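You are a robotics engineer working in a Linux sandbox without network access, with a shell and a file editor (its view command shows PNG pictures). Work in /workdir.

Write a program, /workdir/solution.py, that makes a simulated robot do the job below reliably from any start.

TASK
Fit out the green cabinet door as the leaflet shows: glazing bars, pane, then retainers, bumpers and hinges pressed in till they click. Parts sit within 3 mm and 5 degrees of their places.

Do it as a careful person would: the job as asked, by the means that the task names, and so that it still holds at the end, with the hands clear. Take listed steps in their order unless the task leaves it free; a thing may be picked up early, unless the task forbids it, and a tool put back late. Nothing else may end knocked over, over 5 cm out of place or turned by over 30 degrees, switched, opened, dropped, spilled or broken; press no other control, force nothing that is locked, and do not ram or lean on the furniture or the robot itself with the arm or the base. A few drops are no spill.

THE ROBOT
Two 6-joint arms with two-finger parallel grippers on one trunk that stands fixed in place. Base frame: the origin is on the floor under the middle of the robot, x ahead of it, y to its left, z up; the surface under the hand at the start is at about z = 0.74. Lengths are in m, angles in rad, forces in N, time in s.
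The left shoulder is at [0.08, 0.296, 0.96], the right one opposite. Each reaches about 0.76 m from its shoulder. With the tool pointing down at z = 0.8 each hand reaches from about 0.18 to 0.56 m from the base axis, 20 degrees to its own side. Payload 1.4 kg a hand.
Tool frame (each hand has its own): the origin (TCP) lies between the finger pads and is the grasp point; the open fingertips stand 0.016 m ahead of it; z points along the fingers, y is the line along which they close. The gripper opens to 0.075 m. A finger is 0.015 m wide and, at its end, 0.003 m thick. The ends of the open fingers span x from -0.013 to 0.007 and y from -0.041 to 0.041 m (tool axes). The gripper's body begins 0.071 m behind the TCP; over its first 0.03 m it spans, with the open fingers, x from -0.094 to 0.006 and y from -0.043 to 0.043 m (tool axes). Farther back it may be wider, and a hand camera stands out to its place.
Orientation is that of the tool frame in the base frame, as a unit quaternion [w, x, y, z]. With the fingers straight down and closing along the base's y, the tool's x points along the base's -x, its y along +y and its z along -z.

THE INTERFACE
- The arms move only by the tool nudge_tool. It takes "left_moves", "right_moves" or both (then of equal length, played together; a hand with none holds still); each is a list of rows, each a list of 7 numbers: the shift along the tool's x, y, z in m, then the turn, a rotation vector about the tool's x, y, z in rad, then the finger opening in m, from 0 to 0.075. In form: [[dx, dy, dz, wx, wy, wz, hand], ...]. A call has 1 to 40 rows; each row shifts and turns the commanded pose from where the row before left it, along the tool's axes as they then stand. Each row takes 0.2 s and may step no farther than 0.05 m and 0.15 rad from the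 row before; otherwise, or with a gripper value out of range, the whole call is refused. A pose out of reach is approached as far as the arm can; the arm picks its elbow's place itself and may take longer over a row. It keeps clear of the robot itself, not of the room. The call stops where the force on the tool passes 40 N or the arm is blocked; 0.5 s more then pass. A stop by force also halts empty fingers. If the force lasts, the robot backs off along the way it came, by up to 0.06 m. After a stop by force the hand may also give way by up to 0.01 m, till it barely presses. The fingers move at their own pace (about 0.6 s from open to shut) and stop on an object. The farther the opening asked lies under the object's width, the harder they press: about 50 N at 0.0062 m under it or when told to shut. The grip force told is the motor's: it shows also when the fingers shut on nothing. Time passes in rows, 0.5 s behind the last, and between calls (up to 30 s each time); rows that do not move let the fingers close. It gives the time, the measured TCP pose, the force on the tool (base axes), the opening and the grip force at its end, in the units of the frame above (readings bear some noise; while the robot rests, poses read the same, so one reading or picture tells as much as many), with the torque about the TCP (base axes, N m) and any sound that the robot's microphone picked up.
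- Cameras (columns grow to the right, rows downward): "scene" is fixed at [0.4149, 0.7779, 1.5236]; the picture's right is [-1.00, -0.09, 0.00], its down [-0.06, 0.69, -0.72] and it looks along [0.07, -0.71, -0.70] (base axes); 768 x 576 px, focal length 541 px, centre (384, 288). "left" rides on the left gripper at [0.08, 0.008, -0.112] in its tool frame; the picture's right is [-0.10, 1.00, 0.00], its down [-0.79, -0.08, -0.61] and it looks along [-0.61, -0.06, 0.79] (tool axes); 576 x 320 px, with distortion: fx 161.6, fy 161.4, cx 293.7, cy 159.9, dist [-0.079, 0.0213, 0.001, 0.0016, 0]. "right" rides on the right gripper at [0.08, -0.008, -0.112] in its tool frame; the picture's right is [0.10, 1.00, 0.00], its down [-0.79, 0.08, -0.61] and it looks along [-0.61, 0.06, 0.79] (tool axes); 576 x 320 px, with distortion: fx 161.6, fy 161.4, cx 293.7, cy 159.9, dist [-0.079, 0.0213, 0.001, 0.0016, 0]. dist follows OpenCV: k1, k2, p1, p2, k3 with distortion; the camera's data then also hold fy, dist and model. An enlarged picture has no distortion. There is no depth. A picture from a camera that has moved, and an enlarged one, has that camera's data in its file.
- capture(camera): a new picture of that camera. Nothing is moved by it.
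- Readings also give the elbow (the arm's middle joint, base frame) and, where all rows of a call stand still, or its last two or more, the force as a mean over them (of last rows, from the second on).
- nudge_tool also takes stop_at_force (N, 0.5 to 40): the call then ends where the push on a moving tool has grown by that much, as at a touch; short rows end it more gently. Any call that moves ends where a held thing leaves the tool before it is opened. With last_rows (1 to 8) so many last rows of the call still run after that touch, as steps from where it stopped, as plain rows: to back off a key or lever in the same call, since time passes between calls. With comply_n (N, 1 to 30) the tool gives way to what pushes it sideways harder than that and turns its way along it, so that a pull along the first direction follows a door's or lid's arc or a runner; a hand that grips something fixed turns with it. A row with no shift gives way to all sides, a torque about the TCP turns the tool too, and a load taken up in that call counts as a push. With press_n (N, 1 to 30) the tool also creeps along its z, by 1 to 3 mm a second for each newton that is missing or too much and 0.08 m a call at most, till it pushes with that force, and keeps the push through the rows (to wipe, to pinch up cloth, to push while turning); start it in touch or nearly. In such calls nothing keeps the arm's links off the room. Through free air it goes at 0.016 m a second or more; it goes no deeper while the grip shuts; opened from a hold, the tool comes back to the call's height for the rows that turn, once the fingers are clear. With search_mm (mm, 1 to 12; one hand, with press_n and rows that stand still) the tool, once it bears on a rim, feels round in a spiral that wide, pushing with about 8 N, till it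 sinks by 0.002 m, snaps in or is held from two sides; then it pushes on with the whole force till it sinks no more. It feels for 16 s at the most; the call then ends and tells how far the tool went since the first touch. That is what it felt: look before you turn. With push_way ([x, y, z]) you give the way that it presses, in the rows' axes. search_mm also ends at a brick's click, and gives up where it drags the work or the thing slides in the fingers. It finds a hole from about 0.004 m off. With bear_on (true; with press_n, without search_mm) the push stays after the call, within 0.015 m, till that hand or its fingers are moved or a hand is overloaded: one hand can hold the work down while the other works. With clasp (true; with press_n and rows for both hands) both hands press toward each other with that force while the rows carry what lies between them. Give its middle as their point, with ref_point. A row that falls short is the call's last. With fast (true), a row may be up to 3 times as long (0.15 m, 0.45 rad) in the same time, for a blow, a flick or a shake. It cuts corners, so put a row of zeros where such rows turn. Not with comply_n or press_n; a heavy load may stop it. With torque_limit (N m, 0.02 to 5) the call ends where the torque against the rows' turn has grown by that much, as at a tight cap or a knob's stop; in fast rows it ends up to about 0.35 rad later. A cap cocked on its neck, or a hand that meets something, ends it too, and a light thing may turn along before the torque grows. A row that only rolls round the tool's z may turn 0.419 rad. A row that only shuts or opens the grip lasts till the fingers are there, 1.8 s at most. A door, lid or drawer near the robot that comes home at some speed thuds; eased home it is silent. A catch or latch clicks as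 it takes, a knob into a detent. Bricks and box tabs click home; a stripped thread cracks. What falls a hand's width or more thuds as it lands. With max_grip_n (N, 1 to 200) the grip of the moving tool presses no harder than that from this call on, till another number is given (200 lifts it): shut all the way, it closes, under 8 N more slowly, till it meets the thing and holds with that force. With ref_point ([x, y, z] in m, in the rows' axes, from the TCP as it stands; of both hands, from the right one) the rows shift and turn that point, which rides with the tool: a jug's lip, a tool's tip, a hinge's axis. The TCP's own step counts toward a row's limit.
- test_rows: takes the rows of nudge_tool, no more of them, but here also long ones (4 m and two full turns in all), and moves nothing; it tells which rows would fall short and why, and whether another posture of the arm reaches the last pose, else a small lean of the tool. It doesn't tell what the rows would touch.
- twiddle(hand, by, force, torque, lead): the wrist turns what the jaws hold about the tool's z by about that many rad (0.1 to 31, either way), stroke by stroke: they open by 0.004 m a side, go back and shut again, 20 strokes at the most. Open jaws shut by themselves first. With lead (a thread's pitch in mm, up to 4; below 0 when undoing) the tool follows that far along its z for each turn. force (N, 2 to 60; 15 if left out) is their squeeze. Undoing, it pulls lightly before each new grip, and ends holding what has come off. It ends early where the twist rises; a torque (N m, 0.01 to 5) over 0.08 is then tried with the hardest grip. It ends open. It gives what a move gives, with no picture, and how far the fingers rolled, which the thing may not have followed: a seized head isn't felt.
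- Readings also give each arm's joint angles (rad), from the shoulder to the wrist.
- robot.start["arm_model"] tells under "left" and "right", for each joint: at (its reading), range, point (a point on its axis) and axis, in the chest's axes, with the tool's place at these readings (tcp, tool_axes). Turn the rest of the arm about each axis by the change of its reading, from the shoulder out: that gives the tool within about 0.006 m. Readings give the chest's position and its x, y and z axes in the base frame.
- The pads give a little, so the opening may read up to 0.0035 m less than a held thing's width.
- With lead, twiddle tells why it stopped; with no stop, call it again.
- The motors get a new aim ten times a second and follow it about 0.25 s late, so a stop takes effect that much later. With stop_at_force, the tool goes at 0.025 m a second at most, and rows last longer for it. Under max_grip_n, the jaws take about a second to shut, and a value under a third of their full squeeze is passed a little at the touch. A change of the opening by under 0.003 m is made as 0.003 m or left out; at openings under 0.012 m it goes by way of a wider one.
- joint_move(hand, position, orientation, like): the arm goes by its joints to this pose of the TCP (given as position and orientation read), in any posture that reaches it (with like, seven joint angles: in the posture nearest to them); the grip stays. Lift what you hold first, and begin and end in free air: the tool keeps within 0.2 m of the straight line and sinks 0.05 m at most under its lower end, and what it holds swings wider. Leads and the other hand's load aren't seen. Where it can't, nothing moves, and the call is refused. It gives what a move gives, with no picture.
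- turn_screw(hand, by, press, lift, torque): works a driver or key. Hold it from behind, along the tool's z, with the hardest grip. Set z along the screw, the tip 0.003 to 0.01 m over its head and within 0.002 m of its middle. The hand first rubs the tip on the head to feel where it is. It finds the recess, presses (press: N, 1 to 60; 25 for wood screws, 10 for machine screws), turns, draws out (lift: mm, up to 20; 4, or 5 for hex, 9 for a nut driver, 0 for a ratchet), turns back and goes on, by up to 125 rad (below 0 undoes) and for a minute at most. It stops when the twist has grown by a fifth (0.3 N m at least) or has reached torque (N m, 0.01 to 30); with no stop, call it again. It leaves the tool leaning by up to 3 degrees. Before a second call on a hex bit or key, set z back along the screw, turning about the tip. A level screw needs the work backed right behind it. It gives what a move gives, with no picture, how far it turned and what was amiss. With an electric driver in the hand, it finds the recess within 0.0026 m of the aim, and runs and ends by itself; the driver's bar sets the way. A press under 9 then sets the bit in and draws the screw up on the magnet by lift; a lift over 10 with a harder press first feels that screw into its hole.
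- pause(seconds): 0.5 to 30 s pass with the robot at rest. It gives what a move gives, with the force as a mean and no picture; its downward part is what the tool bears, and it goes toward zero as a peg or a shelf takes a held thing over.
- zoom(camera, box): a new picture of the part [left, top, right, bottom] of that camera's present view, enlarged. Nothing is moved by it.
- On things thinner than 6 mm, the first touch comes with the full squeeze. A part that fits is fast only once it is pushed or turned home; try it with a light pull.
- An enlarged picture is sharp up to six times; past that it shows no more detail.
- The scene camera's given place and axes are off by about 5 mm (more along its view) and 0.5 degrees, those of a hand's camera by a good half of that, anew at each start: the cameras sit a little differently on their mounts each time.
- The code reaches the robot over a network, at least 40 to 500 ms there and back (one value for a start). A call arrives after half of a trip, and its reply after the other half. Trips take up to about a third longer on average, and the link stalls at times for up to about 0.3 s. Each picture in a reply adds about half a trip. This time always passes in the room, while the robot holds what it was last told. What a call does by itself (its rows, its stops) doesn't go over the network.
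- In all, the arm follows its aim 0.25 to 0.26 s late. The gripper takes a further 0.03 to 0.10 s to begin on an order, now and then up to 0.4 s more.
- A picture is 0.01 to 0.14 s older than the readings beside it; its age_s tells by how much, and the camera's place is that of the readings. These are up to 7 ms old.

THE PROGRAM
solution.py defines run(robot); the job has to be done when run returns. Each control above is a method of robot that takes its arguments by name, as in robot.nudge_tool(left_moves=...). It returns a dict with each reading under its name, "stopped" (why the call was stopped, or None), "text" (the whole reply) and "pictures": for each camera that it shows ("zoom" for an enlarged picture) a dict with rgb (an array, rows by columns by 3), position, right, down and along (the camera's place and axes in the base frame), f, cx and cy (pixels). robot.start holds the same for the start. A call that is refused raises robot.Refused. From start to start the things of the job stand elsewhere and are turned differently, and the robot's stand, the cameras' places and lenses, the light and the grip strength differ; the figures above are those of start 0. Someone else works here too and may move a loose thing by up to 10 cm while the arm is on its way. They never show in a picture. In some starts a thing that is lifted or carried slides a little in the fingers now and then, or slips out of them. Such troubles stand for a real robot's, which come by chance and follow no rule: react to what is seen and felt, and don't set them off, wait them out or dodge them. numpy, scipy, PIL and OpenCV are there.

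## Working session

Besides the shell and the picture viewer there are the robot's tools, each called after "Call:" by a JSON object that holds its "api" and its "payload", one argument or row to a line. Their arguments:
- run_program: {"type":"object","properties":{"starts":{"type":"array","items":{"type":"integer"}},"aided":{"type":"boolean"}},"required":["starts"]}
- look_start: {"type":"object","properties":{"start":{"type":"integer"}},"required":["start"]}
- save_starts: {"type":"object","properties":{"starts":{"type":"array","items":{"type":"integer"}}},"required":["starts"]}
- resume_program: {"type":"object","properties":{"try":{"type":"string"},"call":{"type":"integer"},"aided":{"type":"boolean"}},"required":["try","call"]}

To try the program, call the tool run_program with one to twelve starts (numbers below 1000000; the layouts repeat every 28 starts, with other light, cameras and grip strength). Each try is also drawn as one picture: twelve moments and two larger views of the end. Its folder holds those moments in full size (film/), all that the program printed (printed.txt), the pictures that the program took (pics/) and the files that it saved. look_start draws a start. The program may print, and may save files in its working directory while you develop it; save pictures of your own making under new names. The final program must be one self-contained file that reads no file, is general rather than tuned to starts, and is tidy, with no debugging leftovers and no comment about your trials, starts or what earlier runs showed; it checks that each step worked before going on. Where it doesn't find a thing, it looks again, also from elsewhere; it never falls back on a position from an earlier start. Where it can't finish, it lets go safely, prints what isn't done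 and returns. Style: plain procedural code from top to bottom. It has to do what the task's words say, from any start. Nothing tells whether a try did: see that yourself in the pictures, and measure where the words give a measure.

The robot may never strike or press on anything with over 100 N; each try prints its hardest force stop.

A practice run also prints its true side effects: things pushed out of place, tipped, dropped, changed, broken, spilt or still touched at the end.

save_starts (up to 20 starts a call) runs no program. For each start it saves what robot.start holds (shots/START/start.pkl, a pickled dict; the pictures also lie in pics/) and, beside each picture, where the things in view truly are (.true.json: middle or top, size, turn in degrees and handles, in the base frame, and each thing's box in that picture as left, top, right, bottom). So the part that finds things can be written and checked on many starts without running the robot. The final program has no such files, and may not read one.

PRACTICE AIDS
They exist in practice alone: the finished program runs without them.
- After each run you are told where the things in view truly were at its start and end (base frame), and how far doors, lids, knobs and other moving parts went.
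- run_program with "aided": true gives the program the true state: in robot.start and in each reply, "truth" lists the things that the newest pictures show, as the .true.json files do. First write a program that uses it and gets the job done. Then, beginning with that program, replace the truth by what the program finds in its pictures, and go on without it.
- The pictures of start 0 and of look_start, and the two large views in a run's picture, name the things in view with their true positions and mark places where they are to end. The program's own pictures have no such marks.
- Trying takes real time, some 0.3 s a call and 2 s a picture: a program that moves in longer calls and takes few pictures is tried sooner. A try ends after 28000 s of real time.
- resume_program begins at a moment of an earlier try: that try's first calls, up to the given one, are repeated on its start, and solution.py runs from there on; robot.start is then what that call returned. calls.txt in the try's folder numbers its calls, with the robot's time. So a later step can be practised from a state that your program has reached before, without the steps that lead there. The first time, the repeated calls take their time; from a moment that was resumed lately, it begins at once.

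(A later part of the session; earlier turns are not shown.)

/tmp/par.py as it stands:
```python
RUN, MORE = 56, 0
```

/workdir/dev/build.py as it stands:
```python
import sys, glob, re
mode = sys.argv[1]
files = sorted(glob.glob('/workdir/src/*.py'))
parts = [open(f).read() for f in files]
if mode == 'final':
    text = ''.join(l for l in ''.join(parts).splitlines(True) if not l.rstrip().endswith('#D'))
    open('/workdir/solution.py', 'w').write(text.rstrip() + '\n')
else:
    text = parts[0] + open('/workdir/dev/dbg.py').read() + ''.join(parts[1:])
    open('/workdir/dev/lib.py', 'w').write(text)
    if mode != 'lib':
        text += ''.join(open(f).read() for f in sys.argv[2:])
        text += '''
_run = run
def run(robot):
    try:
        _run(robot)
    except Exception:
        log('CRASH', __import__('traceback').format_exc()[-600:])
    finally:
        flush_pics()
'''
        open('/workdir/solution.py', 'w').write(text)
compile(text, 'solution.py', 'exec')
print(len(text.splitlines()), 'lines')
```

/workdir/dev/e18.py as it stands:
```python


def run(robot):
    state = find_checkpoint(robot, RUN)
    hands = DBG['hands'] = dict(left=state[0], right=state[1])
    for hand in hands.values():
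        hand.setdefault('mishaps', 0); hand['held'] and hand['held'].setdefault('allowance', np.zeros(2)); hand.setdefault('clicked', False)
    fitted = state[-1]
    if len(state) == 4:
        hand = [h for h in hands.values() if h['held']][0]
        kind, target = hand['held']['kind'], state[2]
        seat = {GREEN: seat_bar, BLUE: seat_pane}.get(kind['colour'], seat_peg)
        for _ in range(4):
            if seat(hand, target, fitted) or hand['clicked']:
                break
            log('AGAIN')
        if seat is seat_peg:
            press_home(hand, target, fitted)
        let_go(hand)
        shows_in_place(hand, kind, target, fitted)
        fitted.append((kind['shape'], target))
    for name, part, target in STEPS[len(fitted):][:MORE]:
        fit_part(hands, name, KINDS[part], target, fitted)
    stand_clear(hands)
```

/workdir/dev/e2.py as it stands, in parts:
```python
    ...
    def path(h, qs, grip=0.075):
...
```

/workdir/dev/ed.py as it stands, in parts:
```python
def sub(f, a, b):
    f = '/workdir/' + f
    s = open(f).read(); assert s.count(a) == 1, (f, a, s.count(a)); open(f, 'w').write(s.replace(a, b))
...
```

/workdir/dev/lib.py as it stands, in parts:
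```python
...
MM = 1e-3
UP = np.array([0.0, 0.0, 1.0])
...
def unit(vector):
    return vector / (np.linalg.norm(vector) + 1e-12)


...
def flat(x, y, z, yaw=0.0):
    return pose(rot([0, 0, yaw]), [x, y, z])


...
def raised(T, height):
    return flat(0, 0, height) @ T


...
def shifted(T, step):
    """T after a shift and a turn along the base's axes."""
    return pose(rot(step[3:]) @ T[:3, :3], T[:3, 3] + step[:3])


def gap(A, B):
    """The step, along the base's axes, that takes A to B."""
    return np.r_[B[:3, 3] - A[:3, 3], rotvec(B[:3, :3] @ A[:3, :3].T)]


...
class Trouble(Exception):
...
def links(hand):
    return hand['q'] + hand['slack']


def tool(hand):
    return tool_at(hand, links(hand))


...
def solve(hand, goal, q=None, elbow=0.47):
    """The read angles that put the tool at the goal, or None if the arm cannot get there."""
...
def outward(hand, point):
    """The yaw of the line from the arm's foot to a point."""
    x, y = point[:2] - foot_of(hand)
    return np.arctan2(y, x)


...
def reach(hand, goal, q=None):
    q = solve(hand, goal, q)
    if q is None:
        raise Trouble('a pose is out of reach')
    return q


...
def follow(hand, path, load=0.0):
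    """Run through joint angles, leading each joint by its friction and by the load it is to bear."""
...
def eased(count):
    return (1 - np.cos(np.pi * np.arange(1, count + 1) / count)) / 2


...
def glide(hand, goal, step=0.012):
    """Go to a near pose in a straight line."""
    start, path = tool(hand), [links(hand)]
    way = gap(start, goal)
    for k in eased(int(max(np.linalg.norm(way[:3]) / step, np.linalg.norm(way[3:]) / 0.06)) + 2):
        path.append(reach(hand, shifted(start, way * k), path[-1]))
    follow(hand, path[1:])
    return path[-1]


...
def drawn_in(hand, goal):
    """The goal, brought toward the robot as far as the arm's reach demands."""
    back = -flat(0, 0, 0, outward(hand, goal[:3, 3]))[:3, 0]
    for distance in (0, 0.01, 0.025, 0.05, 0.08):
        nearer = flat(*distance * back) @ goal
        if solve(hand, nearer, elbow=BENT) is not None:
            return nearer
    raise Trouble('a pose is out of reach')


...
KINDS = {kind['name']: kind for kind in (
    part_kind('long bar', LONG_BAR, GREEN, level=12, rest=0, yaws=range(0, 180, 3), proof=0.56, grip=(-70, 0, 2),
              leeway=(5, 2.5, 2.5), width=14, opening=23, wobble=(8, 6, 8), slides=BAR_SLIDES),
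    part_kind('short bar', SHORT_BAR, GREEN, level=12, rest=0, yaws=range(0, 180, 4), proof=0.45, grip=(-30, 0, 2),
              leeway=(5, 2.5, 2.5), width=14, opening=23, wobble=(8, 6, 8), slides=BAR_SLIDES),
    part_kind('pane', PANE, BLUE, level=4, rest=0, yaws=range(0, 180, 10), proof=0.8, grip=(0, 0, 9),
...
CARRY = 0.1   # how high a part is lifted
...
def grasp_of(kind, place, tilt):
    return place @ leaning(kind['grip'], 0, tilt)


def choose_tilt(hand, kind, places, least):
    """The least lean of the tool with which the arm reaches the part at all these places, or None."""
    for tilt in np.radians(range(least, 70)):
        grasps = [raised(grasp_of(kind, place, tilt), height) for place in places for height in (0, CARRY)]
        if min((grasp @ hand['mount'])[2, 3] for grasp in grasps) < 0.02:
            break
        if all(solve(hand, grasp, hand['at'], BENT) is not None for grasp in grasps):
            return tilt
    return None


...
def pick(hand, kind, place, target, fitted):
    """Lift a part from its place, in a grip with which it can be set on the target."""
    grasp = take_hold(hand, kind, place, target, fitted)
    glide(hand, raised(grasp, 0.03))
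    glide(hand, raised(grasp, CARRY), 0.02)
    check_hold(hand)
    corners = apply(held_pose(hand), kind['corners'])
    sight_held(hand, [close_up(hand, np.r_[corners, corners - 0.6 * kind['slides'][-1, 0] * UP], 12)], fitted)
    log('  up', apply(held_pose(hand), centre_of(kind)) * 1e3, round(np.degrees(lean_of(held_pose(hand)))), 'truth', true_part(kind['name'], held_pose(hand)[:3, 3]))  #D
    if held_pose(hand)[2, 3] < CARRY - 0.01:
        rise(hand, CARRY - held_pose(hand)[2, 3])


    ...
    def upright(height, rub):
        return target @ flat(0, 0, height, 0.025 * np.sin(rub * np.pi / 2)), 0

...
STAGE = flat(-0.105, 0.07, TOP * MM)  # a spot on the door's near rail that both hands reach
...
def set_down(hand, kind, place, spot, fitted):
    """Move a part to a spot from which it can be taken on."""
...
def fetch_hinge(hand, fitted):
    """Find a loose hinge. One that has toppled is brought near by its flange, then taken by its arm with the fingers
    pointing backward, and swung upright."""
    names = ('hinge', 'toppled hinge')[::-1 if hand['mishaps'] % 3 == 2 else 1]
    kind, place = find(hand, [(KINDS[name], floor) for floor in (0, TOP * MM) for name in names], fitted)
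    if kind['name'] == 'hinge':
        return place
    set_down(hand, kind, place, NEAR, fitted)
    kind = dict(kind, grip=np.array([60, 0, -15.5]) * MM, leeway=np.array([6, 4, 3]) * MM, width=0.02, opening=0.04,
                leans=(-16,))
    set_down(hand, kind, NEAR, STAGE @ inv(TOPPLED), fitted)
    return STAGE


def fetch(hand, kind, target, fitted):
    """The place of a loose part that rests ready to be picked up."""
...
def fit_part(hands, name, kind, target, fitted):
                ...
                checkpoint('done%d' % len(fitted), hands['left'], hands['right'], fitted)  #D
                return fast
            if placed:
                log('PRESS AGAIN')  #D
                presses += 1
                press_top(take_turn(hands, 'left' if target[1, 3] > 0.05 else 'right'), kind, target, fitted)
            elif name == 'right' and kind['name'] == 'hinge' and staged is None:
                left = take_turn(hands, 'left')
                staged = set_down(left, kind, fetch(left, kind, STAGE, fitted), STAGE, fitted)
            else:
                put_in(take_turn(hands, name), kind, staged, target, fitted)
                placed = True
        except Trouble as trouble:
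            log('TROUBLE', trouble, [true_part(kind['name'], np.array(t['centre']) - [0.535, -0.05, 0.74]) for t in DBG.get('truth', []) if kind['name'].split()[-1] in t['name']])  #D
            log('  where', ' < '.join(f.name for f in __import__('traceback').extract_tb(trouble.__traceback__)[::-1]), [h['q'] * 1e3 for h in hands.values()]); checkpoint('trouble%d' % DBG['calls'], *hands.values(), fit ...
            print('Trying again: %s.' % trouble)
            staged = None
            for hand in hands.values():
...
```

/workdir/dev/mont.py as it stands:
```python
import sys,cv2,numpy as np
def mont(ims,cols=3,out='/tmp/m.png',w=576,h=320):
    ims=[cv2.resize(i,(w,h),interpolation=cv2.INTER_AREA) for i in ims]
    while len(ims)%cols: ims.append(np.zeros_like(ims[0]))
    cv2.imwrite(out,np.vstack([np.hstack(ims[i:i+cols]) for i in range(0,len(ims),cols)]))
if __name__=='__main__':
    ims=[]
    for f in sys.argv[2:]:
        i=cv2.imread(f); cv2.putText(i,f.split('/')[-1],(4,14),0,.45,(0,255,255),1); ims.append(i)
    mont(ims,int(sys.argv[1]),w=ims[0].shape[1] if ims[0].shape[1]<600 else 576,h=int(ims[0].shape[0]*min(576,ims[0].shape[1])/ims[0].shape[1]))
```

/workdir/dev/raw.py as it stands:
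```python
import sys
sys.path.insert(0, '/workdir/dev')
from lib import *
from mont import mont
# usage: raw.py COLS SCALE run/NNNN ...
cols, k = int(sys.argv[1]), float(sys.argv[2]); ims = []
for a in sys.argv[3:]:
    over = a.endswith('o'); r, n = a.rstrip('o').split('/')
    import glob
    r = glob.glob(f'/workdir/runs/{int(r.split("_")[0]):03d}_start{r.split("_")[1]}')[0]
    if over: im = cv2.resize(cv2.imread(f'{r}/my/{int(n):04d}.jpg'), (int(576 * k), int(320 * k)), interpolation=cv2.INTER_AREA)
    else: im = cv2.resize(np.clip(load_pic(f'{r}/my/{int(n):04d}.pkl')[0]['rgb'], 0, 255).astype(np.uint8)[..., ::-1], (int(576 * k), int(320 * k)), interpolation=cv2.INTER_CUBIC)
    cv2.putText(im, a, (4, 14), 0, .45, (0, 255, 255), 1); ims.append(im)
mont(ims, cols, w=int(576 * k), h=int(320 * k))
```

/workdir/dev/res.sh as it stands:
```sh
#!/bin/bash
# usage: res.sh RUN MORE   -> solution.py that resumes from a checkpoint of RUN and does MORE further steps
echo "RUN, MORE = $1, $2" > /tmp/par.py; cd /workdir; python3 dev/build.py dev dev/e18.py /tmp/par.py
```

```bash
cd /workdir; python3 dev/build.py lib; cat > /tmp/t1.py <<'E'
import sys; sys.path.insert(0,'/workdir/dev')
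from lib import *
hand = pickle.load(open('/workdir/runs/065_start24/my/0635.pkl','rb'))['hand']
kind=KINDS['hinge']; place=flat(0.1863,0.3169,0,np.radians(-37))
for z in (36,48,58,62):
    k=dict(kind,grip=np.array([4,0,z])*MM)
    print('z',z)
    for tilt in range(54,80,3):
        row=[]
        for pl,h in ((place,0),(place,0.055),(place,0.1),(STAGE,0),(STAGE,0.1)):
            g=raised(grasp_of(k,pl,np.radians(tilt)),h)
            q=solve(hand,g,hand['at'],0.3)
            row.append('  -  ' if q is None else '%5.2f'%q[2])
        g=grasp_of(k,place,np.radians(tilt))
        q=solve(hand,grasp_of(k,STAGE,np.radians(tilt)),hand['at'],0.3)
        print('  ',tilt,*row,'cam %.0f'%((g@hand['mount'])[2,3]*1e3), None if q is None else q.round(2).tolist())
print(hand['limits'])
E
python3 /tmp/t1.py; sed -n 470,503p runs/065_start24/log.txt | cut -c1-200
```

```text
1636 lines
z 36
   54   -     -     -    2.02  1.89 cam 51 [0.8, 0.6, 2.02, -0.16, 2.22, 0.56]
   57  0.40   -     -    2.06  1.94 cam 43 [0.81, 0.61, 2.06, -0.26, 2.26, 0.54]
   60  0.63  0.58  0.37  2.10  1.99 cam 35 [0.83, 0.62, 2.1, -0.36, 2.29, 0.51]
   63  0.76  0.74  0.64  2.14  2.05 cam 28 [0.84, 0.63, 2.14, -0.47, 2.33, 0.48]
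   66  0.85  0.85  0.79  2.17  2.09 cam 20 [0.85, 0.65, 2.17, -0.58, 2.36, 0.45]
   69  0.92  0.94  0.90  2.20  2.14 cam 13 [0.86, 0.68, 2.2, -0.69, 2.39, 0.41]
   72  0.98  1.01  0.98  2.22  2.18 cam 5 [0.88, 0.71, 2.22, -0.81, 2.42, 0.37]
   75  1.02  1.06  1.05  2.24  2.22 cam -2 [0.89, 0.75, 2.24, -0.94, 2.45, 0.33]
   78  1.05  1.11  1.11  2.25  2.26 cam -10 [0.9, 0.8, 2.25, -1.07, 2.47, 0.28]
z 48
   54   -     -     -    2.01  1.86 cam 63 [0.8, 0.57, 2.01, -0.12, 2.22, 0.56]
   57  0.39   -     -    2.05  1.92 cam 55 [0.81, 0.57, 2.05, -0.22, 2.26, 0.54]
   60  0.63  0.55   -    2.09  1.97 cam 47 [0.83, 0.58, 2.09, -0.32, 2.29, 0.51]
   63  0.76  0.72  0.60  2.13  2.03 cam 40 [0.84, 0.59, 2.13, -0.42, 2.33, 0.48]
   66  0.86  0.84  0.76  2.17  2.08 cam 32 [0.85, 0.61, 2.17, -0.54, 2.36, 0.45]
   69  0.93  0.93  0.88  2.20  2.12 cam 25 [0.86, 0.64, 2.2, -0.65, 2.39, 0.41]
   72  0.99  1.01  0.97  2.23  2.17 cam 17 [0.88, 0.67, 2.23, -0.77, 2.42, 0.37]
   75  1.04  1.06  1.04  2.25  2.21 cam 10 [0.89, 0.7, 2.25, -0.9, 2.45, 0.33]
   78  1.07  1.11  1.10  2.26  2.25 cam 2 [0.9, 0.75, 2.26, -1.03, 2.47, 0.28]
z 58
   54   -     -     -    2.00  1.84 cam 73 [0.8, 0.54, 2.0, -0.09, 2.22, 0.56]
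   57  0.37   -     -    2.05  1.90 cam 65 [0.81, 0.54, 2.05, -0.18, 2.26, 0.54]
   60  0.63  0.51   -    2.09  1.95 cam 57 [0.83, 0.55, 2.09, -0.28, 2.29, 0.51]
   63  0.76  0.70  0.56  2.13  2.01 cam 50 [0.84, 0.56, 2.13, -0.39, 2.33, 0.48]
   66  0.86  0.83  0.73  2.17  2.06 cam 42 [0.85, 0.58, 2.17, -0.5, 2.36, 0.45]
   69  0.94  0.92  0.86  2.20  2.11 cam 35 [0.86, 0.6, 2.2, -0.62, 2.39, 0.41]
   72  1.00  1.00  0.95  2.23  2.15 cam 27 [0.88, 0.63, 2.23, -0.74, 2.42, 0.37]
   75  1.05  1.06  1.03  2.25  2.20 cam 20 [0.89, 0.67, 2.25, -0.86, 2.45, 0.33]
   78  1.08  1.11  1.09  2.27  2.24 cam 12 [0.9, 0.71, 2.27, -1.0, 2.47, 0.28]
z 62
   54   -     -     -    2.00  1.83 cam 77 [0.8, 0.53, 2.0, -0.07, 2.22, 0.56]
   57  0.35   -     -    2.04  1.89 cam 69 [0.81, 0.53, 2.04, -0.17, 2.26, 0.54]
   60  0.62  0.50   -    2.09  1.94 cam 61 [0.83, 0.54, 2.09, -0.27, 2.29, 0.51]
   63  0.76  0.70  0.53  2.13  2.00 cam 54 [0.84, 0.55, 2.13, -0.38, 2.33, 0.48]
   66  0.86  0.82  0.72  2.16  2.05 cam 46 [0.85, 0.57, 2.16, -0.49, 2.36, 0.45]
   69  0.94  0.92  0.85  2.20  2.10 cam 39 [0.86, 0.59, 2.2, -0.6, 2.39, 0.41]
   72  1.00  1.00  0.95  2.23  2.15 cam 31 [0.88, 0.62, 2.23, -0.72, 2.42, 0.37]
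   75  1.05  1.06  1.03  2.25  2.19 cam 24 [0.89, 0.65, 2.25, -0.85, 2.45, 0.33]
   78  1.09  1.11  1.09  2.27  2.23 cam 16 [0.9, 0.69, 2.27, -0.98, 2.47, 0.28]
[[-2.6  3. ]
 [-1.5  2.1]
 [ 0.   3.1]
 [-1.5  1.5]
 [ 0.   3.1]
 [-2.1  2.1]]
622/1080s  press 23 6 [0. -0. 2. 0.1 -0.9 -0.1] 0.0173 108 -110 52 y-90 t0
623/1082s  press 30 3 [0.2 0. 2.5 -3.5 12.5 -0.1] 0.0173 108 -110 52 y-90 t1
624/1084s  !! stopped in row 6 (right hand): the arm was blocked; the commanded pose is now the measured one ['heard: snap']
625/1086s  press 37 4 [-0.1 0.2 1.6 -0.2 0.2 4.1] 0.0173 108 -110 50 y-90 t0
629/1093s DONE hinge 108 -110 50 y-90 t0
629/1093s CHECKPOINT done11 629
635/1104s  part 1.0 17 [179.9 317.1 0.1] [0.8 1.2 0.1 -0. 0. 17.1] 0.83
635/1104s  part 0.37 11 [192.4 705.4 0. ] [-0.7 0.4 0. 0. -0. 19.5] 0.23
635/1104s  part 0.63 15 [97.1 706.4 -0.1] [-3.2 -2.2 -0.1 -0. 0. -10.5] 0.42
635/1104s  part 0.0 0 [280.6 766.6 0. ] [0. -0. 0. -0. -0. -0.] 0.0
635/1104s  part 0.26 6 [173.6 187.9 0. ] [-1.1 4.8 0. -0. 0. -10.3] 0.22
636/1104s PICK left hinge [179.9 317.1 0.1] yaw -35 tilt 61
637/1110s  travel lead [0.1 -15.6 72.2 -28.9 -6.2 -4.9]
638/1112s  hover [1.5 -12.8 -20.7 -3.4 -8.2 0.5]
639/1112s  part 0.85 115 [189. 317.3 -6. ] [7.3 5.4 -6.1 -0.6 1.5 -7.1] 0.76
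640/1115s  hover [1.2 -20.4 94.1 -33.1 5.2 5.7]
641/1115s  part 0.91 135 [200. 318. 1.6] [8.6 6.9 7.6 0.9 2.2 -0.2] 0.87
641/1115s TROUBLE a pose is out of reach ['108 -110 50 y-90 t0', '190 313 40 y-126 t0']
641/1115s  where reach < fine_angles < come_down < take_hold < pick < put_in < fit_part [array([-52.1, 1398.2, 585.4, 255.4, 1012.3, -358.4]), array([-430.6, 75.2, 1674.2, 1174.6, 1564. , 7.6])]
641/1115s CHECKPOINT trouble641 641
647/1127s  part 1.0 12 [186.3 316.9 0. ] [1.4 -0.5 0. 0. 0. -12.8] 0.78
647/1127s  part 0.65 20 [203.3 712.4 0.4] [-1.9 4.2 0.4 -0.1 0.1 12.9] 0.49
647/1127s  part 0.52 13 [102. 708.5 0.1] [-2.8 -0.1 0.1 0. 0. -13.6] 0.31
647/1127s  part 0.26 8 [282.1 786. -0. ] [-16.4 -0.5 -0. 0. -0.1 7.4] 0.0
647/1127s  part 0.44 8 [180.2 187. 0.2] [-2. 2.6 0.2 -0. -0. -16. ] 0.27
648/1127s PICK left hinge [186.3 316.9 0. ] yaw -37 tilt 64
651/1135s  part 0.93 149 [193.4 316.5 -0.5] [6. 4. -0.6 0.3 2.6 19.8] 0.89
652/1138s  hover [1. -6.8 17.3 -9.3 0.6 2.2]
653/1138s  part 0.7 122 [196.2 318.1 -0.8] [1.3 2.9 -0.3 0.9 2.7 -3.7] 0.62
657/1146s  grasp miss [-0.9 0.1 -3.3]
658/1148s  width 0.0173 52.1 [36.8 -0.6 26.9]
660/1152s  !! stopped in row 6 (left hand): the held thing left the tool; the commanded pose is now the measured one []
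660/1152s TROUBLE a part slipped out of the left hand ['108 -110 50 y-90 t0', '220 235 18 y-157 t91']
660/1152s  where play < follow < glide < pick < put_in < fit_part [array([-60.7, 1322.9, 479.9, 462.8, 985.9, -330.4]), array([-430.6, 75.2, 1674.2, 1174.6, 1564. , 7.6])]
```

```bash
cd /workdir; grep -h "PICK left hinge" runs/06[1]_*/log.txt runs/03[7]_*/log.txt runs/030_*/log.txt| cut -c1-100 | sort -k1,1 | awk '{$1="";print}' | sort -t' ' -k5 | head -70; python3 - <<'E'
import json,glob
for d in sorted(glob.glob('/workdir/shots/*'),key=lambda s:int(s.split('/')[-1])):
    f=glob.glob(d+'/**/*scene*.true.json',recursive=True)[0]
    t=json.load(open(f))
    t=t if isinstance(t,list) else t.get('things',t)
    print(d.split('/')[-1],[(round(x['centre'][0],3),round(x['centre'][1],3),round(x['yaw'])) for x in t if 'hinge' in x['name']])
E
```

```text
 PICK left hinge [-27.1 469.3 0.1] yaw -14 tilt 29
 PICK left hinge [-37.7 467.9 0.1] yaw -14 tilt 29
 PICK left hinge [-38.4 467.2 0. ] yaw -14 tilt 29
 PICK left hinge [-38.6 467.6 0.3] yaw -14 tilt 29
 PICK left hinge [103.6 309.6 0.2] yaw -12 tilt 33
 PICK left hinge [103.9 313.8 0.2] yaw -11 tilt 32
 PICK left hinge [104.4 372.1 0.4] yaw 26 tilt 29
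 PICK left hinge [104.7 310.1 0.4] yaw -11 tilt 32
 PICK left hinge [105.6 373.3 0.1] yaw 27 tilt 29
 PICK left hinge [109.9 450.7 0.1] yaw 19 tilt 32
 PICK left hinge [109.9 451.8 0.1] yaw 20 tilt 33
 PICK left hinge [112.5 451.7 0.3] yaw 20 tilt 33
 PICK left hinge [113.9 328.5 0.3] yaw 3 tilt 47
 PICK left hinge [115. 326. 0.1] yaw 2 tilt 47
 PICK left hinge [118.6 319.7 0.1] yaw -8 tilt 36
 PICK left hinge [119.5 320.8 0.2] yaw 9 tilt 46
 PICK left hinge [120.3 311.1 0.3] yaw -26 tilt 46
 PICK left hinge [121.1 322.1 0.2] yaw 9 tilt 46
 PICK left hinge [122. 321. 0.2] yaw 10 tilt 45
 PICK left hinge [126.5 415.4 0.1] yaw -34 tilt 46
 PICK left hinge [131.2 319.8 0.3] yaw -22 tilt 46
 PICK left hinge [135.6 437.5 0.1] yaw -13 tilt 45
 PICK left hinge [138.6 420.5 0.4] yaw 3 tilt 40
 PICK left hinge [139.5 416. 0.4] yaw 4 tilt 40
 PICK left hinge [141. 416.1 0.2] yaw 3 tilt 40
 PICK left hinge [142.4 448.5 0.2] yaw 12 tilt 47
 PICK left hinge [145.9 318.3 0.1] yaw 24 tilt 46
 PICK left hinge [148.1 326.6 0.1] yaw -4 tilt 44
 PICK left hinge [148.4 326.1 0.2] yaw -4 tilt 44
 PICK left hinge [151.2 309.3 0.3] yaw -11 tilt 41
 PICK left hinge [155. 337.2 0.1] yaw -2 tilt 43
 PICK left hinge [155.2 336.2 0.2] yaw -3 tilt 42
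 PICK left hinge [155.6 336.7 0.3] yaw -3 tilt 43
 PICK left hinge [156.9 425.5 0.1] yaw -21 tilt 50
 PICK left hinge [160. 339.2 0.1] yaw -29 tilt 44
 PICK left hinge [160.7 337.1 0.2] yaw -31 tilt 45
 PICK left hinge [166.1 309.1 0.2] yaw -14 tilt 46
 PICK left hinge [166.9 307.7 0.1] yaw -15 tilt 46
 PICK left hinge [168.5 306. 0.4] yaw -15 tilt 46
 PICK left hinge [175.6 281.5 0.2] yaw 11 tilt 47
 PICK left hinge [179.5 330.9 0.1] yaw 1 tilt 43
 PICK left hinge [181.5 329.8 0.3] yaw 1 tilt 43
 PICK left hinge [191.9 279.1 0.1] yaw -16 tilt 51
 PICK left hinge [195.1 380.7 0.2] yaw -8 tilt 53
 PICK left hinge [195.5 383.9 0.1] yaw -9 tilt 53
 PICK left hinge [196.8 383.8 0.1] yaw -9 tilt 53
 PICK left hinge [208.4 283.2 0.3] yaw -23 tilt 56
 PICK left hinge [209.4 280.5 0.2] yaw -23 tilt 56
 PICK left hinge [54.9 449.8 0.1] yaw -8 tilt 29
 PICK left hinge [60.8 463.5 0.2] yaw 17 tilt 29
 PICK left hinge [65.3 402. 0. ] yaw 24 tilt 29
 PICK left hinge [65.8 405.8 0.3] yaw 24 tilt 29
 PICK left hinge [71.5 304.8 0.2] yaw 2 tilt 29
 PICK left hinge [75.3 413.1 0.2] yaw -1 tilt 29
 PICK left hinge [75.7 444.9 -0. ] yaw -25 tilt 33
 PICK left hinge [77.1 445.4 0.1] yaw -24 tilt 33
 PICK left hinge [87.1 436.9 0.1] yaw -33 tilt 33
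 PICK left hinge [88. 434.3 0.1] yaw -32 tilt 33
 PICK left hinge [89.3 321.1 -0. ] yaw 13 tilt 29
 PICK left hinge [89.8 418.1 0.3] yaw -12 tilt 32
 PICK left hinge [95. 312.3 0.2] yaw -8 tilt 32
 PICK left hinge [96.3 371.2 0.2] yaw -21 tilt 30
 PICK left hinge [97.4 375. -0. ] yaw -20 tilt 30
0 [(0.655, 0.258, -116), (0.592, 0.398, -95)]
1 [(0.713, 0.276, -88), (0.638, 0.318, -63)]
2 [(0.685, 0.274, -95), (0.624, 0.384, -122)]
3 [(0.711, 0.226, -79), (0.61, 0.361, -91)]
4 [(0.626, 0.266, -77), (0.672, 0.382, -102)]
5 [(0.614, 0.26, -97), (0.608, 0.401, -83)]
6 [(0.7, 0.268, -76), (0.657, 0.357, -106)]
7 [(0.684, 0.263, -68), (0.681, 0.395, -78)]
8 [(0.669, 0.266, -112), (0.626, 0.366, -101)]
9 [(0.634, 0.258, -97), (0.696, 0.376, -110)]
10 [(0.726, 0.227, -107), (0.594, 0.411, -72)]
11 [(0.653, 0.265, -96), (0.662, 0.363, -123)]
12 [(0.702, 0.256, -106), (0.674, 0.364, -85)]
13 [(0.745, 0.23, -113), (0.632, 0.32, -110)]
14 [(0.691, 0.283, -93), (0.647, 0.398, -71)]
15 [(0.65, 0.274, -87), (0.614, 0.395, -114)]
16 [(0.641, 0.257, -101), (0.732, 0.331, -96)]
17 [(0.658, 0.267, -81), (0.499, 0.416, -104)]
18 [(0.61, 0.251, -86), (0.689, 0.256, -100)]
19 [(0.695, 0.285, -120), (0.601, 0.349, -66)]
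```

```bash
cd /workdir; python3 - <<'E'
from PIL import Image
ims=[Image.open(f'runs/065_start24/my/{n:04d}.jpg') for n in (647,651,653,641)]
W=max(i.width for i in ims);H=max(i.height for i in ims)
m=Image.new('RGB',(2*W,2*H))
for k,i in enumerate(ims): m.paste(i,((k%2)*W,(k//2)*H))
m.thumbnail((1500,1000)); m.save('/tmp/m.png')
E
```

```text
(no output)
```

View /tmp/m.png

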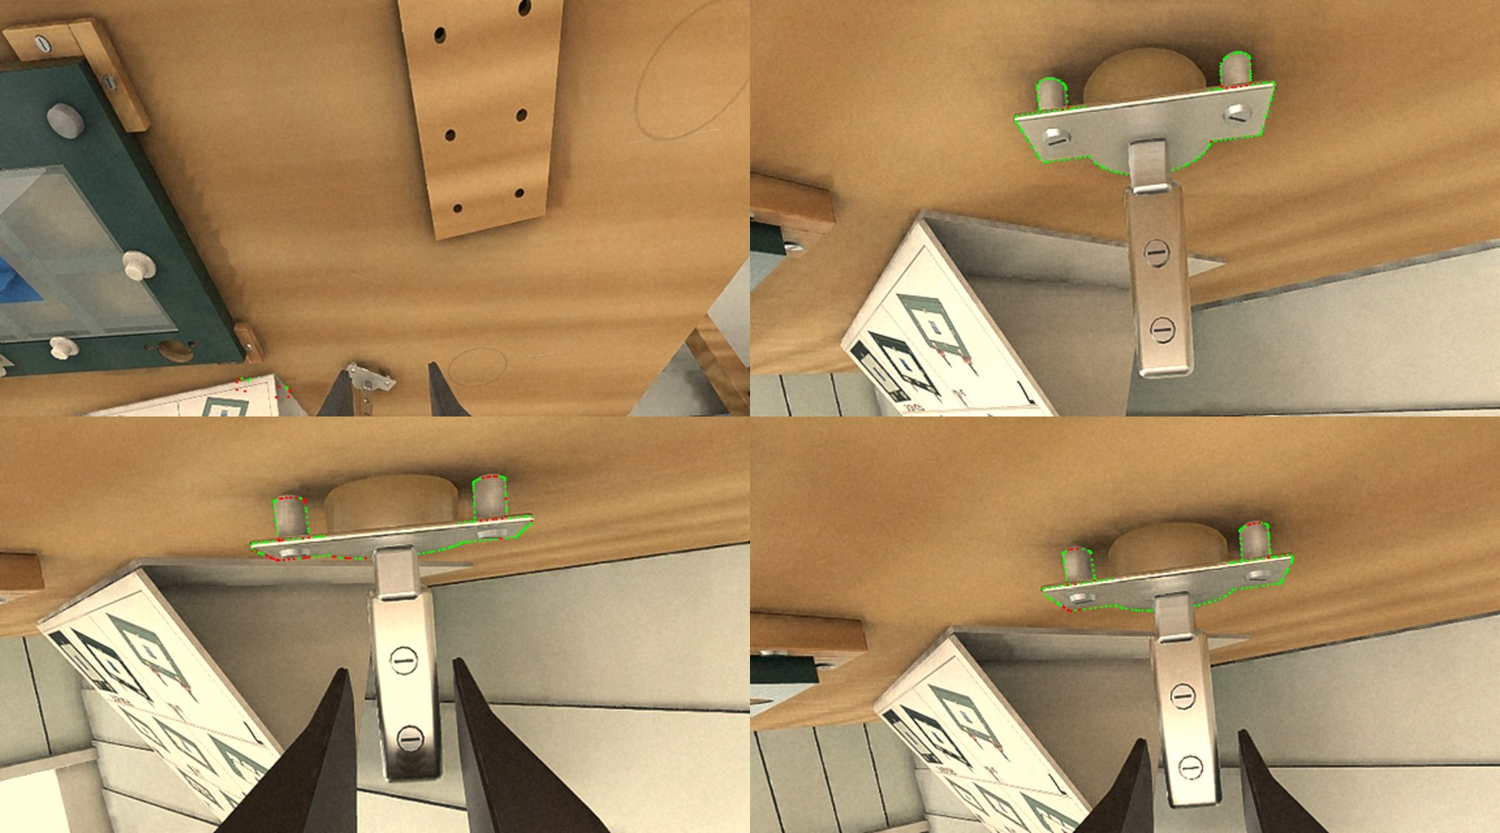

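```bash
cd /workdir/dev; cat ed.py; cat > /tmp/ed1.py <<'E'
from ed import *
sub(C, '''    """Go to a near pose in a straight line."""
    start, path = tool(hand), [links(hand)]
    way = gap(start, goal)
    for k in eased(int(max(np.linalg.norm(way[:3]) / step, np.linalg.norm(way[3:]) / 0.06)) + 2):
        path.append(reach(hand, shifted(start, way * k), path[-1]))
    follow(hand, path[1:])
''', '''    """Go to a near pose in a straight line, cutting across any stretch that is out of reach."""
    start, path = tool(hand), [links(hand)]
    way = gap(start, goal)
    for k in eased(int(max(np.linalg.norm(way[:3]) / step, np.linalg.norm(way[3:]) / 0.06)) + 2)[:-1]:
        q = solve(hand, shifted(start, way * k), path[-1])
        path.append(path[-1] if q is None else q)
    path.append(reach(hand, goal, path[-1]))
    follow(hand, path[1:])
''')
sub(C, '''    """The goal, brought toward the robot as far as the arm's reach demands."""
    back = -flat(0, 0, 0, outward(hand, goal[:3, 3]))[:3, 0]
''', '''    """The goal, brought toward the robot as far as the arm's reach demands; along the fingers, where that helps."""
    ahead, out = unit(np.cross(goal[:3, 1], UP)), flat(0, 0, 0, outward(hand, goal[:3, 3]))[:3, 0]
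    back = -ahead if ahead @ out > 0.5 else -out
''')
sub(F, "range(least, 70)", "range(least, 76)")
sub(F, "    glide(hand, raised(grasp, CARRY), 0.02)\n", "    glide(hand, drawn_in(hand, raised(grasp, CARRY)), 0.02)\n")
sub(H, '''    """Find a loose hinge. One that has toppled is brought near by its flange, then taken by its arm with the fingers
    pointing backward, and swung upright."""
''', '''    """Find a loose hinge. A far one is first brought to the stage in a high grip, in which the tool can lean farther.
    One that has toppled is brought near by its flange, taken by its arm with the fingers pointing backward, and swung
    upright."""
''')
sub(H, '''    if kind['name'] == 'hinge':
        return place
    set_down''', '''    if kind['name'] == 'hinge':
        tilt = choose_tilt(hand, kind, [place], kind['leans'][0])
        if tilt is not None and tilt < np.radians(48 if hand['mishaps'] else 54):
            return place
        return set_down(hand, dict(kind, grip=np.array([8, 0, 58]) * MM, leans=(70, 60)), place, STAGE, fitted)
    set_down''')
sub(H, '''                staged = set_down(left, kind, fetch(left, kind, STAGE, fitted), STAGE, fitted)
''', '''                place = fetch_hinge(left, fitted)
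                staged = place if place is STAGE else set_down(left, kind, place, STAGE, fitted)
''')
E
cd /workdir/dev && PYTHONPATH=. python3 /tmp/ed1.py; cd /workdir; dev/res.sh 65 1
```

```text
def sub(f, a, b):
    f = '/workdir/' + f
    s = open(f).read(); assert s.count(a) == 1, (f, a, s.count(a)); open(f, 'w').write(s.replace(a, b))
def cut(f, start, end, new=''):
    f = '/workdir/' + f
    s = open(f).read(); i = s.index(start); j = s.index(end, i + 1) if end else len(s); open(f, 'w').write(s[:i] + new + s[j:])
B,C,D,E,F,G,H=['src/%s.py'%n for n in ('b_shapes','c_arm','d_see','e_look','f_pick','g_fit','h_run')]
1678 lines
```

Call:
{"api": "resume_program", "payload": {
  "try": "065_start24",
  "call": 629,
  "aided": true
}}

```text
start 24: the program ran to its end; ended at 1996 s after 456 calls; force stops 0; side effects: none; picture: runs/067_start24/film.png
truly, at the start (base frame, m): long glazing bar middle [0.474, 0.202, 0.746], turned 2.0 degrees; short glazing bar middle [0.461, 0.257, 0.746], turned -88.0 degrees; short glazing bar middle [0.495, 0.289, 0.746], turned -90.0 degrees; clear pane middle [0.455, -0.368, 0.757], turned 19.0 degrees; glass retainer middle [0.403, 0.393, 0.758], turned -79.0 degrees; glass retainer middle [0.454, 0.402, 0.758], turned -79.0 degrees; glass retainer middle [0.505, 0.412, 0.758], turned -79.0 degrees; glass retainer middle [0.412, 0.345, 0.758], turned -79.0 degrees; stem bumper middle [0.463, 0.355, 0.757], turned -79.0 degrees; stem bumper middle [0.514, 0.365, 0.757], turned -79.0 degrees; cup hinge middle [0.646, 0.26, 0.78], turned -104.0 degrees; cup hinge middle [0.725, 0.263, 0.78], turned -126.0 degrees; green door frame middle [0.535, -0.05, 0.751], turned -90.0 degrees; fittings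 block middle [0.458, 0.379, 0.748], turned -79.0 degrees
truly, at the end (base frame, m): long glazing bar middle [0.536, -0.05, 0.751], turned -90.0 degrees; short glazing bar middle [0.536, -0.009, 0.751], turned -90.0 degrees; short glazing bar middle [0.535, -0.091, 0.751], turned -90.0 degrees; clear pane middle [0.535, -0.05, 0.774], turned 90.0 degrees; glass retainer middle [0.622, -0.05, 0.765], turned -125.0 degrees; glass retainer middle [0.535, 0.087, 0.765], turned -118.0 degrees; glass retainer middle [0.448, -0.05, 0.765], turned -136.0 degrees; glass retainer middle [0.535, -0.187, 0.765], turned -126.0 degrees; stem bumper middle [0.43, -0.205, 0.763], turned -139.0 degrees; stem bumper middle [0.431, 0.105, 0.763], turned -113.0 degrees; cup hinge middle [0.643, -0.16, 0.79], turned -90.0 degrees; cup hinge middle [0.713, 0.167, 0.757], turned 124.0 degrees; green door frame middle [0.535, -0.05, 0.751], turned -90.0 degrees
Trying again: a part slipped out of the left hand.
Trying again: no hinge was found.
Trying again: no toppled hinge was found.
Trying again: no hinge was found.
Trying again: no hinge was found.
Trying again: no toppled hinge was found.
Trying again: no hinge was found.
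Trying again: no hinge was found.
Trying again: no toppled hinge was found.
Trying again: no hinge was found.
```

```bash
cd /workdir; head -60 runs/067_start24/log.txt | grep -v "  cand\|  part 0.[0-6]" | cut -c1-220; dev/raw.py 2 1.3 $(ls runs/067_start24/my/*.pkl | head -6 | sed 's#runs/0\([0-9]*\)_start\([0-9]*\)/my/0*\([0-9]*\).pkl#\1_\2/\3#')
```

```text
0/0s restore (np.float64(0.006529706540065128), '/workdir/runs/065_start24/ck_done11.pkl')
635/1104s  part 1.0 13 [182.5 318.4 0.1] [1. 2.2 0.1 0. 0. -9. ] 0.83
635/1104s  part 0.71 15 [101. 708.8 -0.1] [-3. -2.2 -0.1 0. -0. -28.1] 0.52
636/1104s PICK left hinge [182.5 318.4 0.1] yaw -37 tilt 70
638/1113s  hover [2.8 -10.5 11.7 -9.4 -0.2 1.4]
639/1113s  part 0.87 93 [192. 318.2 -0.9] [7.7 5.4 -1. -1.3 4.3 32.8] 0.81
640/1116s  hover [7.1 -10.9 15.8 -12.9 3.8 3.1]
641/1116s  part 0.84 141 [193. 318.3 -1.7] [0.8 0.7 -0.8 1.6 2.6 -8.7] 0.79
646/1125s  grasp miss [-1.1 0.6 -3.9]
647/1127s  width 0.0173 51.9 [59.2 -0. 27.4]
649/1130s  !! stopped in row 6 (left hand): the held thing left the tool; the commanded pose is now the measured one []
649/1130s TROUBLE a part slipped out of the left hand ['108 -110 50 y-90 t0', '178 217 18 y124 t92']
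649/1130s  where play < follow < glide < pick < set_down < fetch_hinge < fetch < put_in < fit_part [array([-67.5, 1136. , 851.8, 113. , 958.5, -249.7]), array([-432.8, 74.5, 1676.3, 1171. , 1558.5, 7. ])]
649/1130s CHECKPOINT trouble649 649
657/1144s  part 0.76 35 [117.3 725.3 0.1] [-1.2 -0.9 0.1 0. -0. 87.5] 0.49
658/1147s  travel lead [-9. 20.1 -24. -7.8 -8.1 -10.5]bash: dev/raw.py: Permission denied
```

View /tmp/m.png

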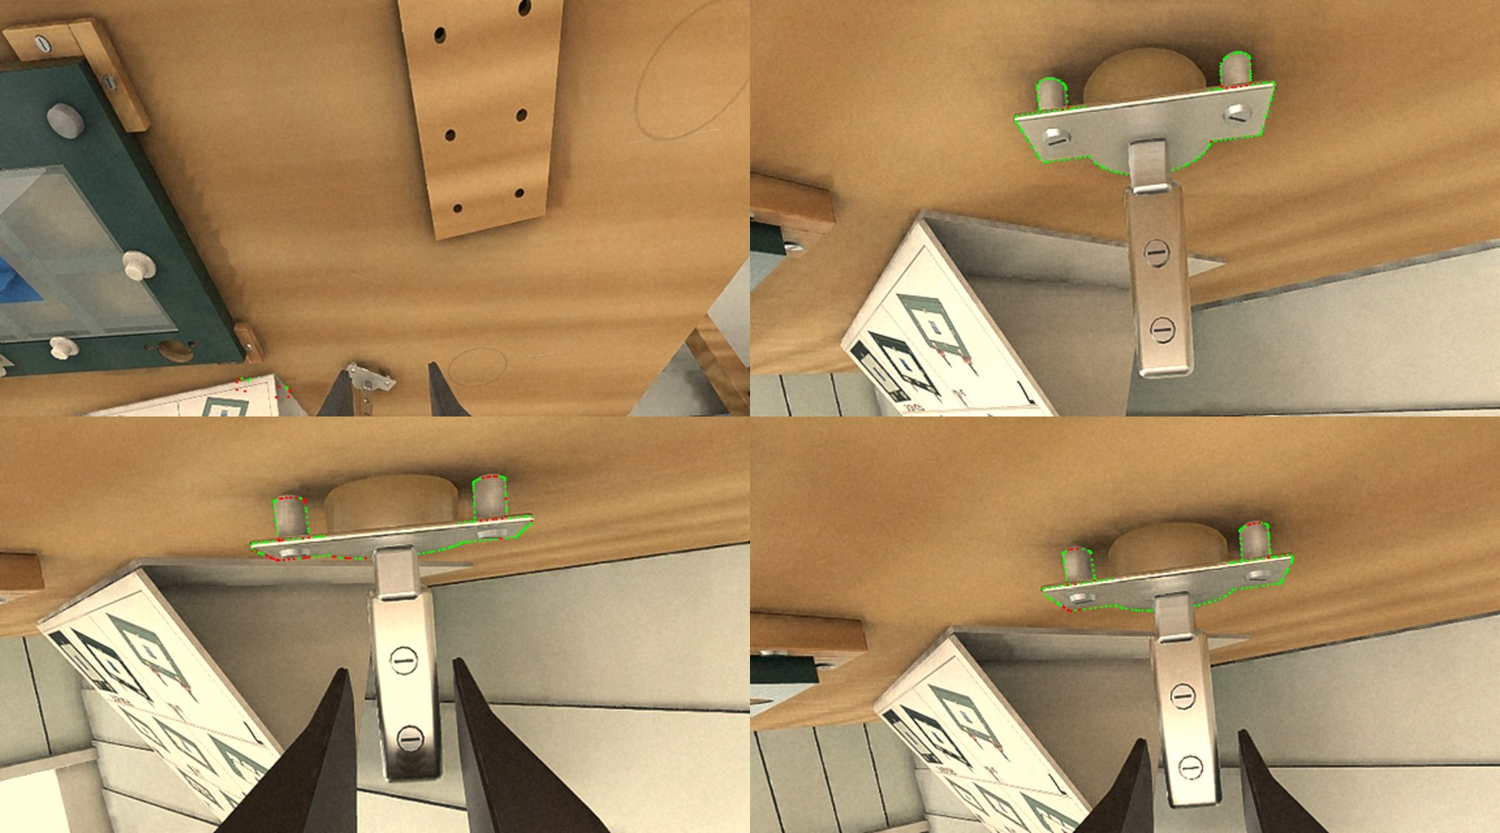

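```bash
cd /workdir; cat dev/raw.py; ls runs/067_start24/my/*.pkl | head -30 | xargs -n1 basename | tr '\n' ' '; grep "  cand toppled" runs/067_start24/log.txt | head -30 | cut -c1-100; python3 dev/raw.py 2 1.3 67_24/651 67_24/653 67_24/655 67_24/657 67_24/659 67_24/661
```

```text
import sys
sys.path.insert(0, '/workdir/dev')
from lib import *
from mont import mont
# usage: raw.py COLS SCALE run/NNNN ...
cols, k = int(sys.argv[1]), float(sys.argv[2]); ims = []
for a in sys.argv[3:]:
    over = a.endswith('o'); r, n = a.rstrip('o').split('/')
    import glob
    r = glob.glob(f'/workdir/runs/{int(r.split("_")[0]):03d}_start{r.split("_")[1]}')[0]
    if over: im = cv2.resize(cv2.imread(f'{r}/my/{int(n):04d}.jpg'), (int(576 * k), int(320 * k)), interpolation=cv2.INTER_AREA)
    else: im = cv2.resize(np.clip(load_pic(f'{r}/my/{int(n):04d}.pkl')[0]['rgb'], 0, 255).astype(np.uint8)[..., ::-1], (int(576 * k), int(320 * k)), interpolation=cv2.INTER_CUBIC)
    cv2.putText(im, a, (4, 14), 0, .45, (0, 255, 255), 1); ims.append(im)
mont(ims, cols, w=int(576 * k), h=int(320 * k))
0633.pkl 0635.pkl 0639.pkl 0641.pkl 0655.pkl 0657.pkl 0659.pkl 0661.pkl 0663.pkl 0665.pkl 0667.pkl 0669.pkl 0671.pkl 0673.pkl 0675.pkl 0677.pkl 0679.pkl 0681.pkl 0683.pkl 0685.pkl 0687.pkl 0689.pkl 0691.pkl 0693.pkl 0695.pkl 0697.pkl 0699.pkl 0701.pkl 0703.pkl 0705.pkl 667/1165s  cand toppled hinge [-122.2 122. ] -88 0.65
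667/1165s  cand toppled hinge [-94.2 118. ] 2 0.51
667/1165s  cand toppled hinge [-70.2 694. ] 2 0.47
667/1165s  cand toppled hinge [-20.2 148. ] -28 0.47
667/1165s  cand toppled hinge [-4.2 690. ] 8 0.46
667/1165s  cand toppled hinge [41.8 678. ] 44 0.45
669/1168s  cand toppled hinge [128.1 187.2] 32 0.69
669/1168s  cand toppled hinge [150.1 677.2] 38 0.59
669/1168s  cand toppled hinge [142.1 739.2] 44 0.55
669/1168s  cand toppled hinge [34.1 693.2] 2 0.55
669/1168s  cand toppled hinge [148.1 203.2] 26 0.53
669/1168s  cand toppled hinge [206.1 13.2] -82 0.53
671/1172s  cand toppled hinge [126.6 188.3] 32 0.69
671/1172s  cand toppled hinge [134.6 682.3] 38 0.59
671/1172s  cand toppled hinge [174.6 780.3] 50 0.58
671/1172s  cand toppled hinge [154.6 830.3] 2 0.57
671/1172s  cand toppled hinge [150.6 210.3] 20 0.57
671/1172s  cand toppled hinge [260.6 224.3] 8 0.55
673/1176s  cand toppled hinge [-117.9 40.3] -94 0.6
673/1176s  cand toppled hinge [-119.9 126.3] -94 0.53
673/1176s  cand toppled hinge [-123.9 64.3] -88 0.45
673/1176s  cand toppled hinge [-119.9 16.3] -94 0.43
673/1176s  cand toppled hinge [-125.9 88.3] -88 0.4
673/1176s  cand toppled hinge [-123.9 -31.7] -88 0.4
675/1180s  cand toppled hinge [152.1 208.9] 26 0.71
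675/1180s  cand toppled hinge [130.1 190.9] 32 0.7
675/1180s  cand toppled hinge [-121.9 86.9] -88 0.58
675/1180s  cand toppled hinge [-121.9 -105.1] -88 0.55
675/1180s  cand toppled hinge [-145.9 -171.1] -4 0.55
675/1180s  cand toppled hinge [170.1 172.9] -76 0.55Traceback (most recent call last):
  File "/workdir/dev/raw.py", line 12, in <module>
    else: im = cv2.resize(np.clip(load_pic(f'{r}/my/{int(n):04d}.pkl')[0]['rgb'], 0, 255).astype(np.uint8)[..., ::-1], (int(576 * k), int(320 * k)), interpolation=cv2.INTER_CUBIC)
                                  ~~~~~~~~^^^^^^^^^^^^^^^^^^^^^^^^^^^^
  File "/workdir/dev/lib.py", line 131, in load_pic
    d = pickle.load(open(path, 'rb'))
                    ~~~~^^^^^^^^^^^^
FileNotFoundError: [Errno 2] No such file or directory: '/workdir/runs/067_start24/my/0651.pkl'
```

View /tmp/m.png

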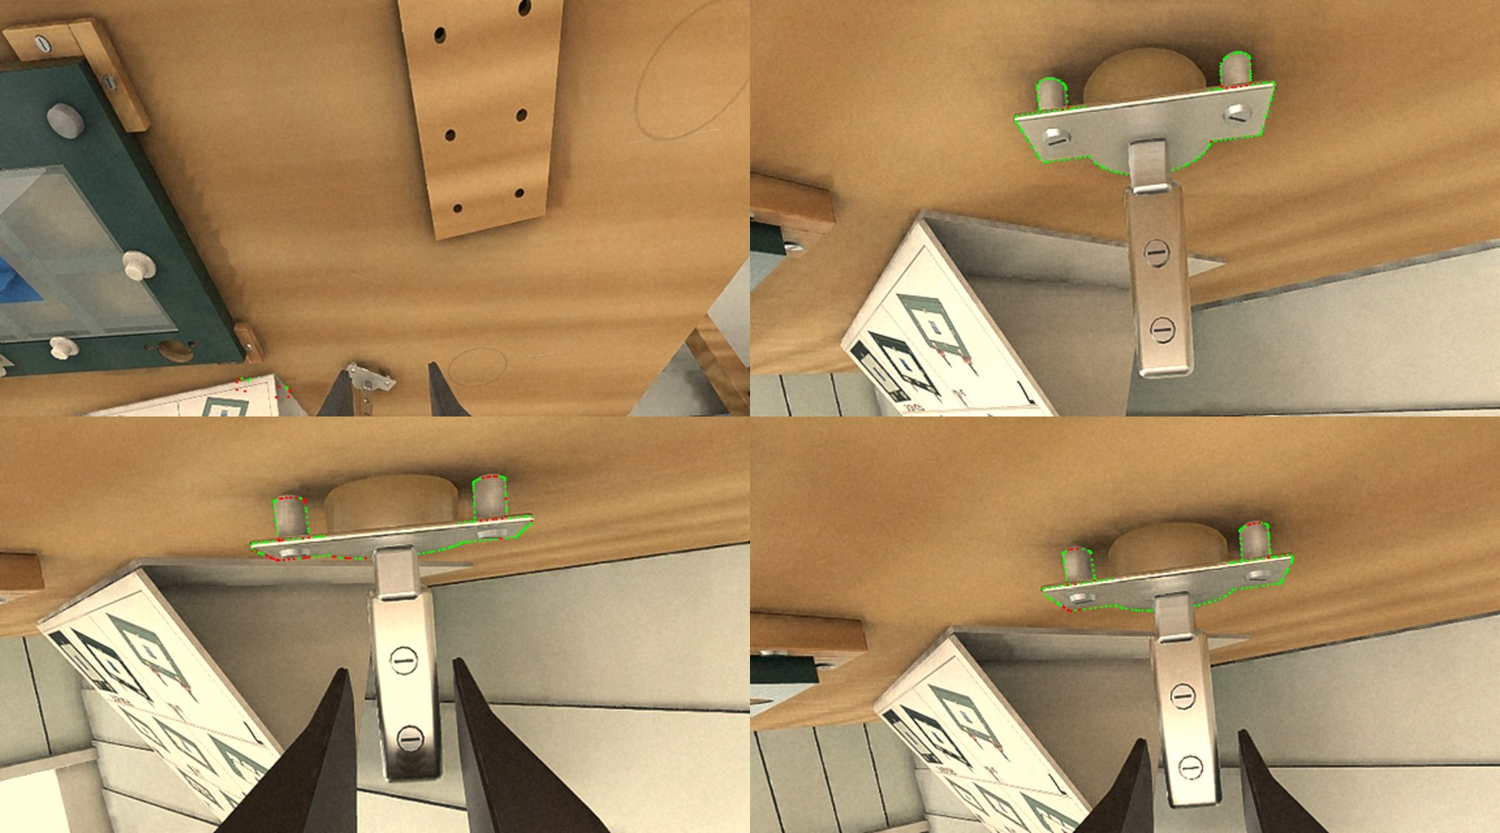

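```bash
cd /workdir; python3 dev/raw.py 2 1.2 67_24/669 67_24/671 65_24/680 65_24/682 2>&1 | tail -1; ls runs/065_start24/my/06[6-9]*.pkl | xargs -n1 basename | tr '\n' ' '; ls -la /tmp/m.png
```

```text
FileNotFoundError: [Errno 2] No such file or directory: '/workdir/runs/065_start24/my/0680.pkl'
0667.pkl 0669.pkl 0671.pkl 0673.pkl 0675.pkl 0677.pkl 0679.pkl 0681.pkl 0683.pkl 0685.pkl 0687.pkl 0689.pkl 0691.pkl 0693.pkl 0695.pkl 0697.pkl 0699.pkl -rw-r--r-- 1 agent agent 1416427 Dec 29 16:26 /tmp/m.png
```

```bash
cd /workdir; python3 dev/raw.py 2 1.3 67_24/669 67_24/671 67_24/675 65_24/681 65_24/683 65_24/687 2>&1 | tail -1
```

```text
(no output)
```

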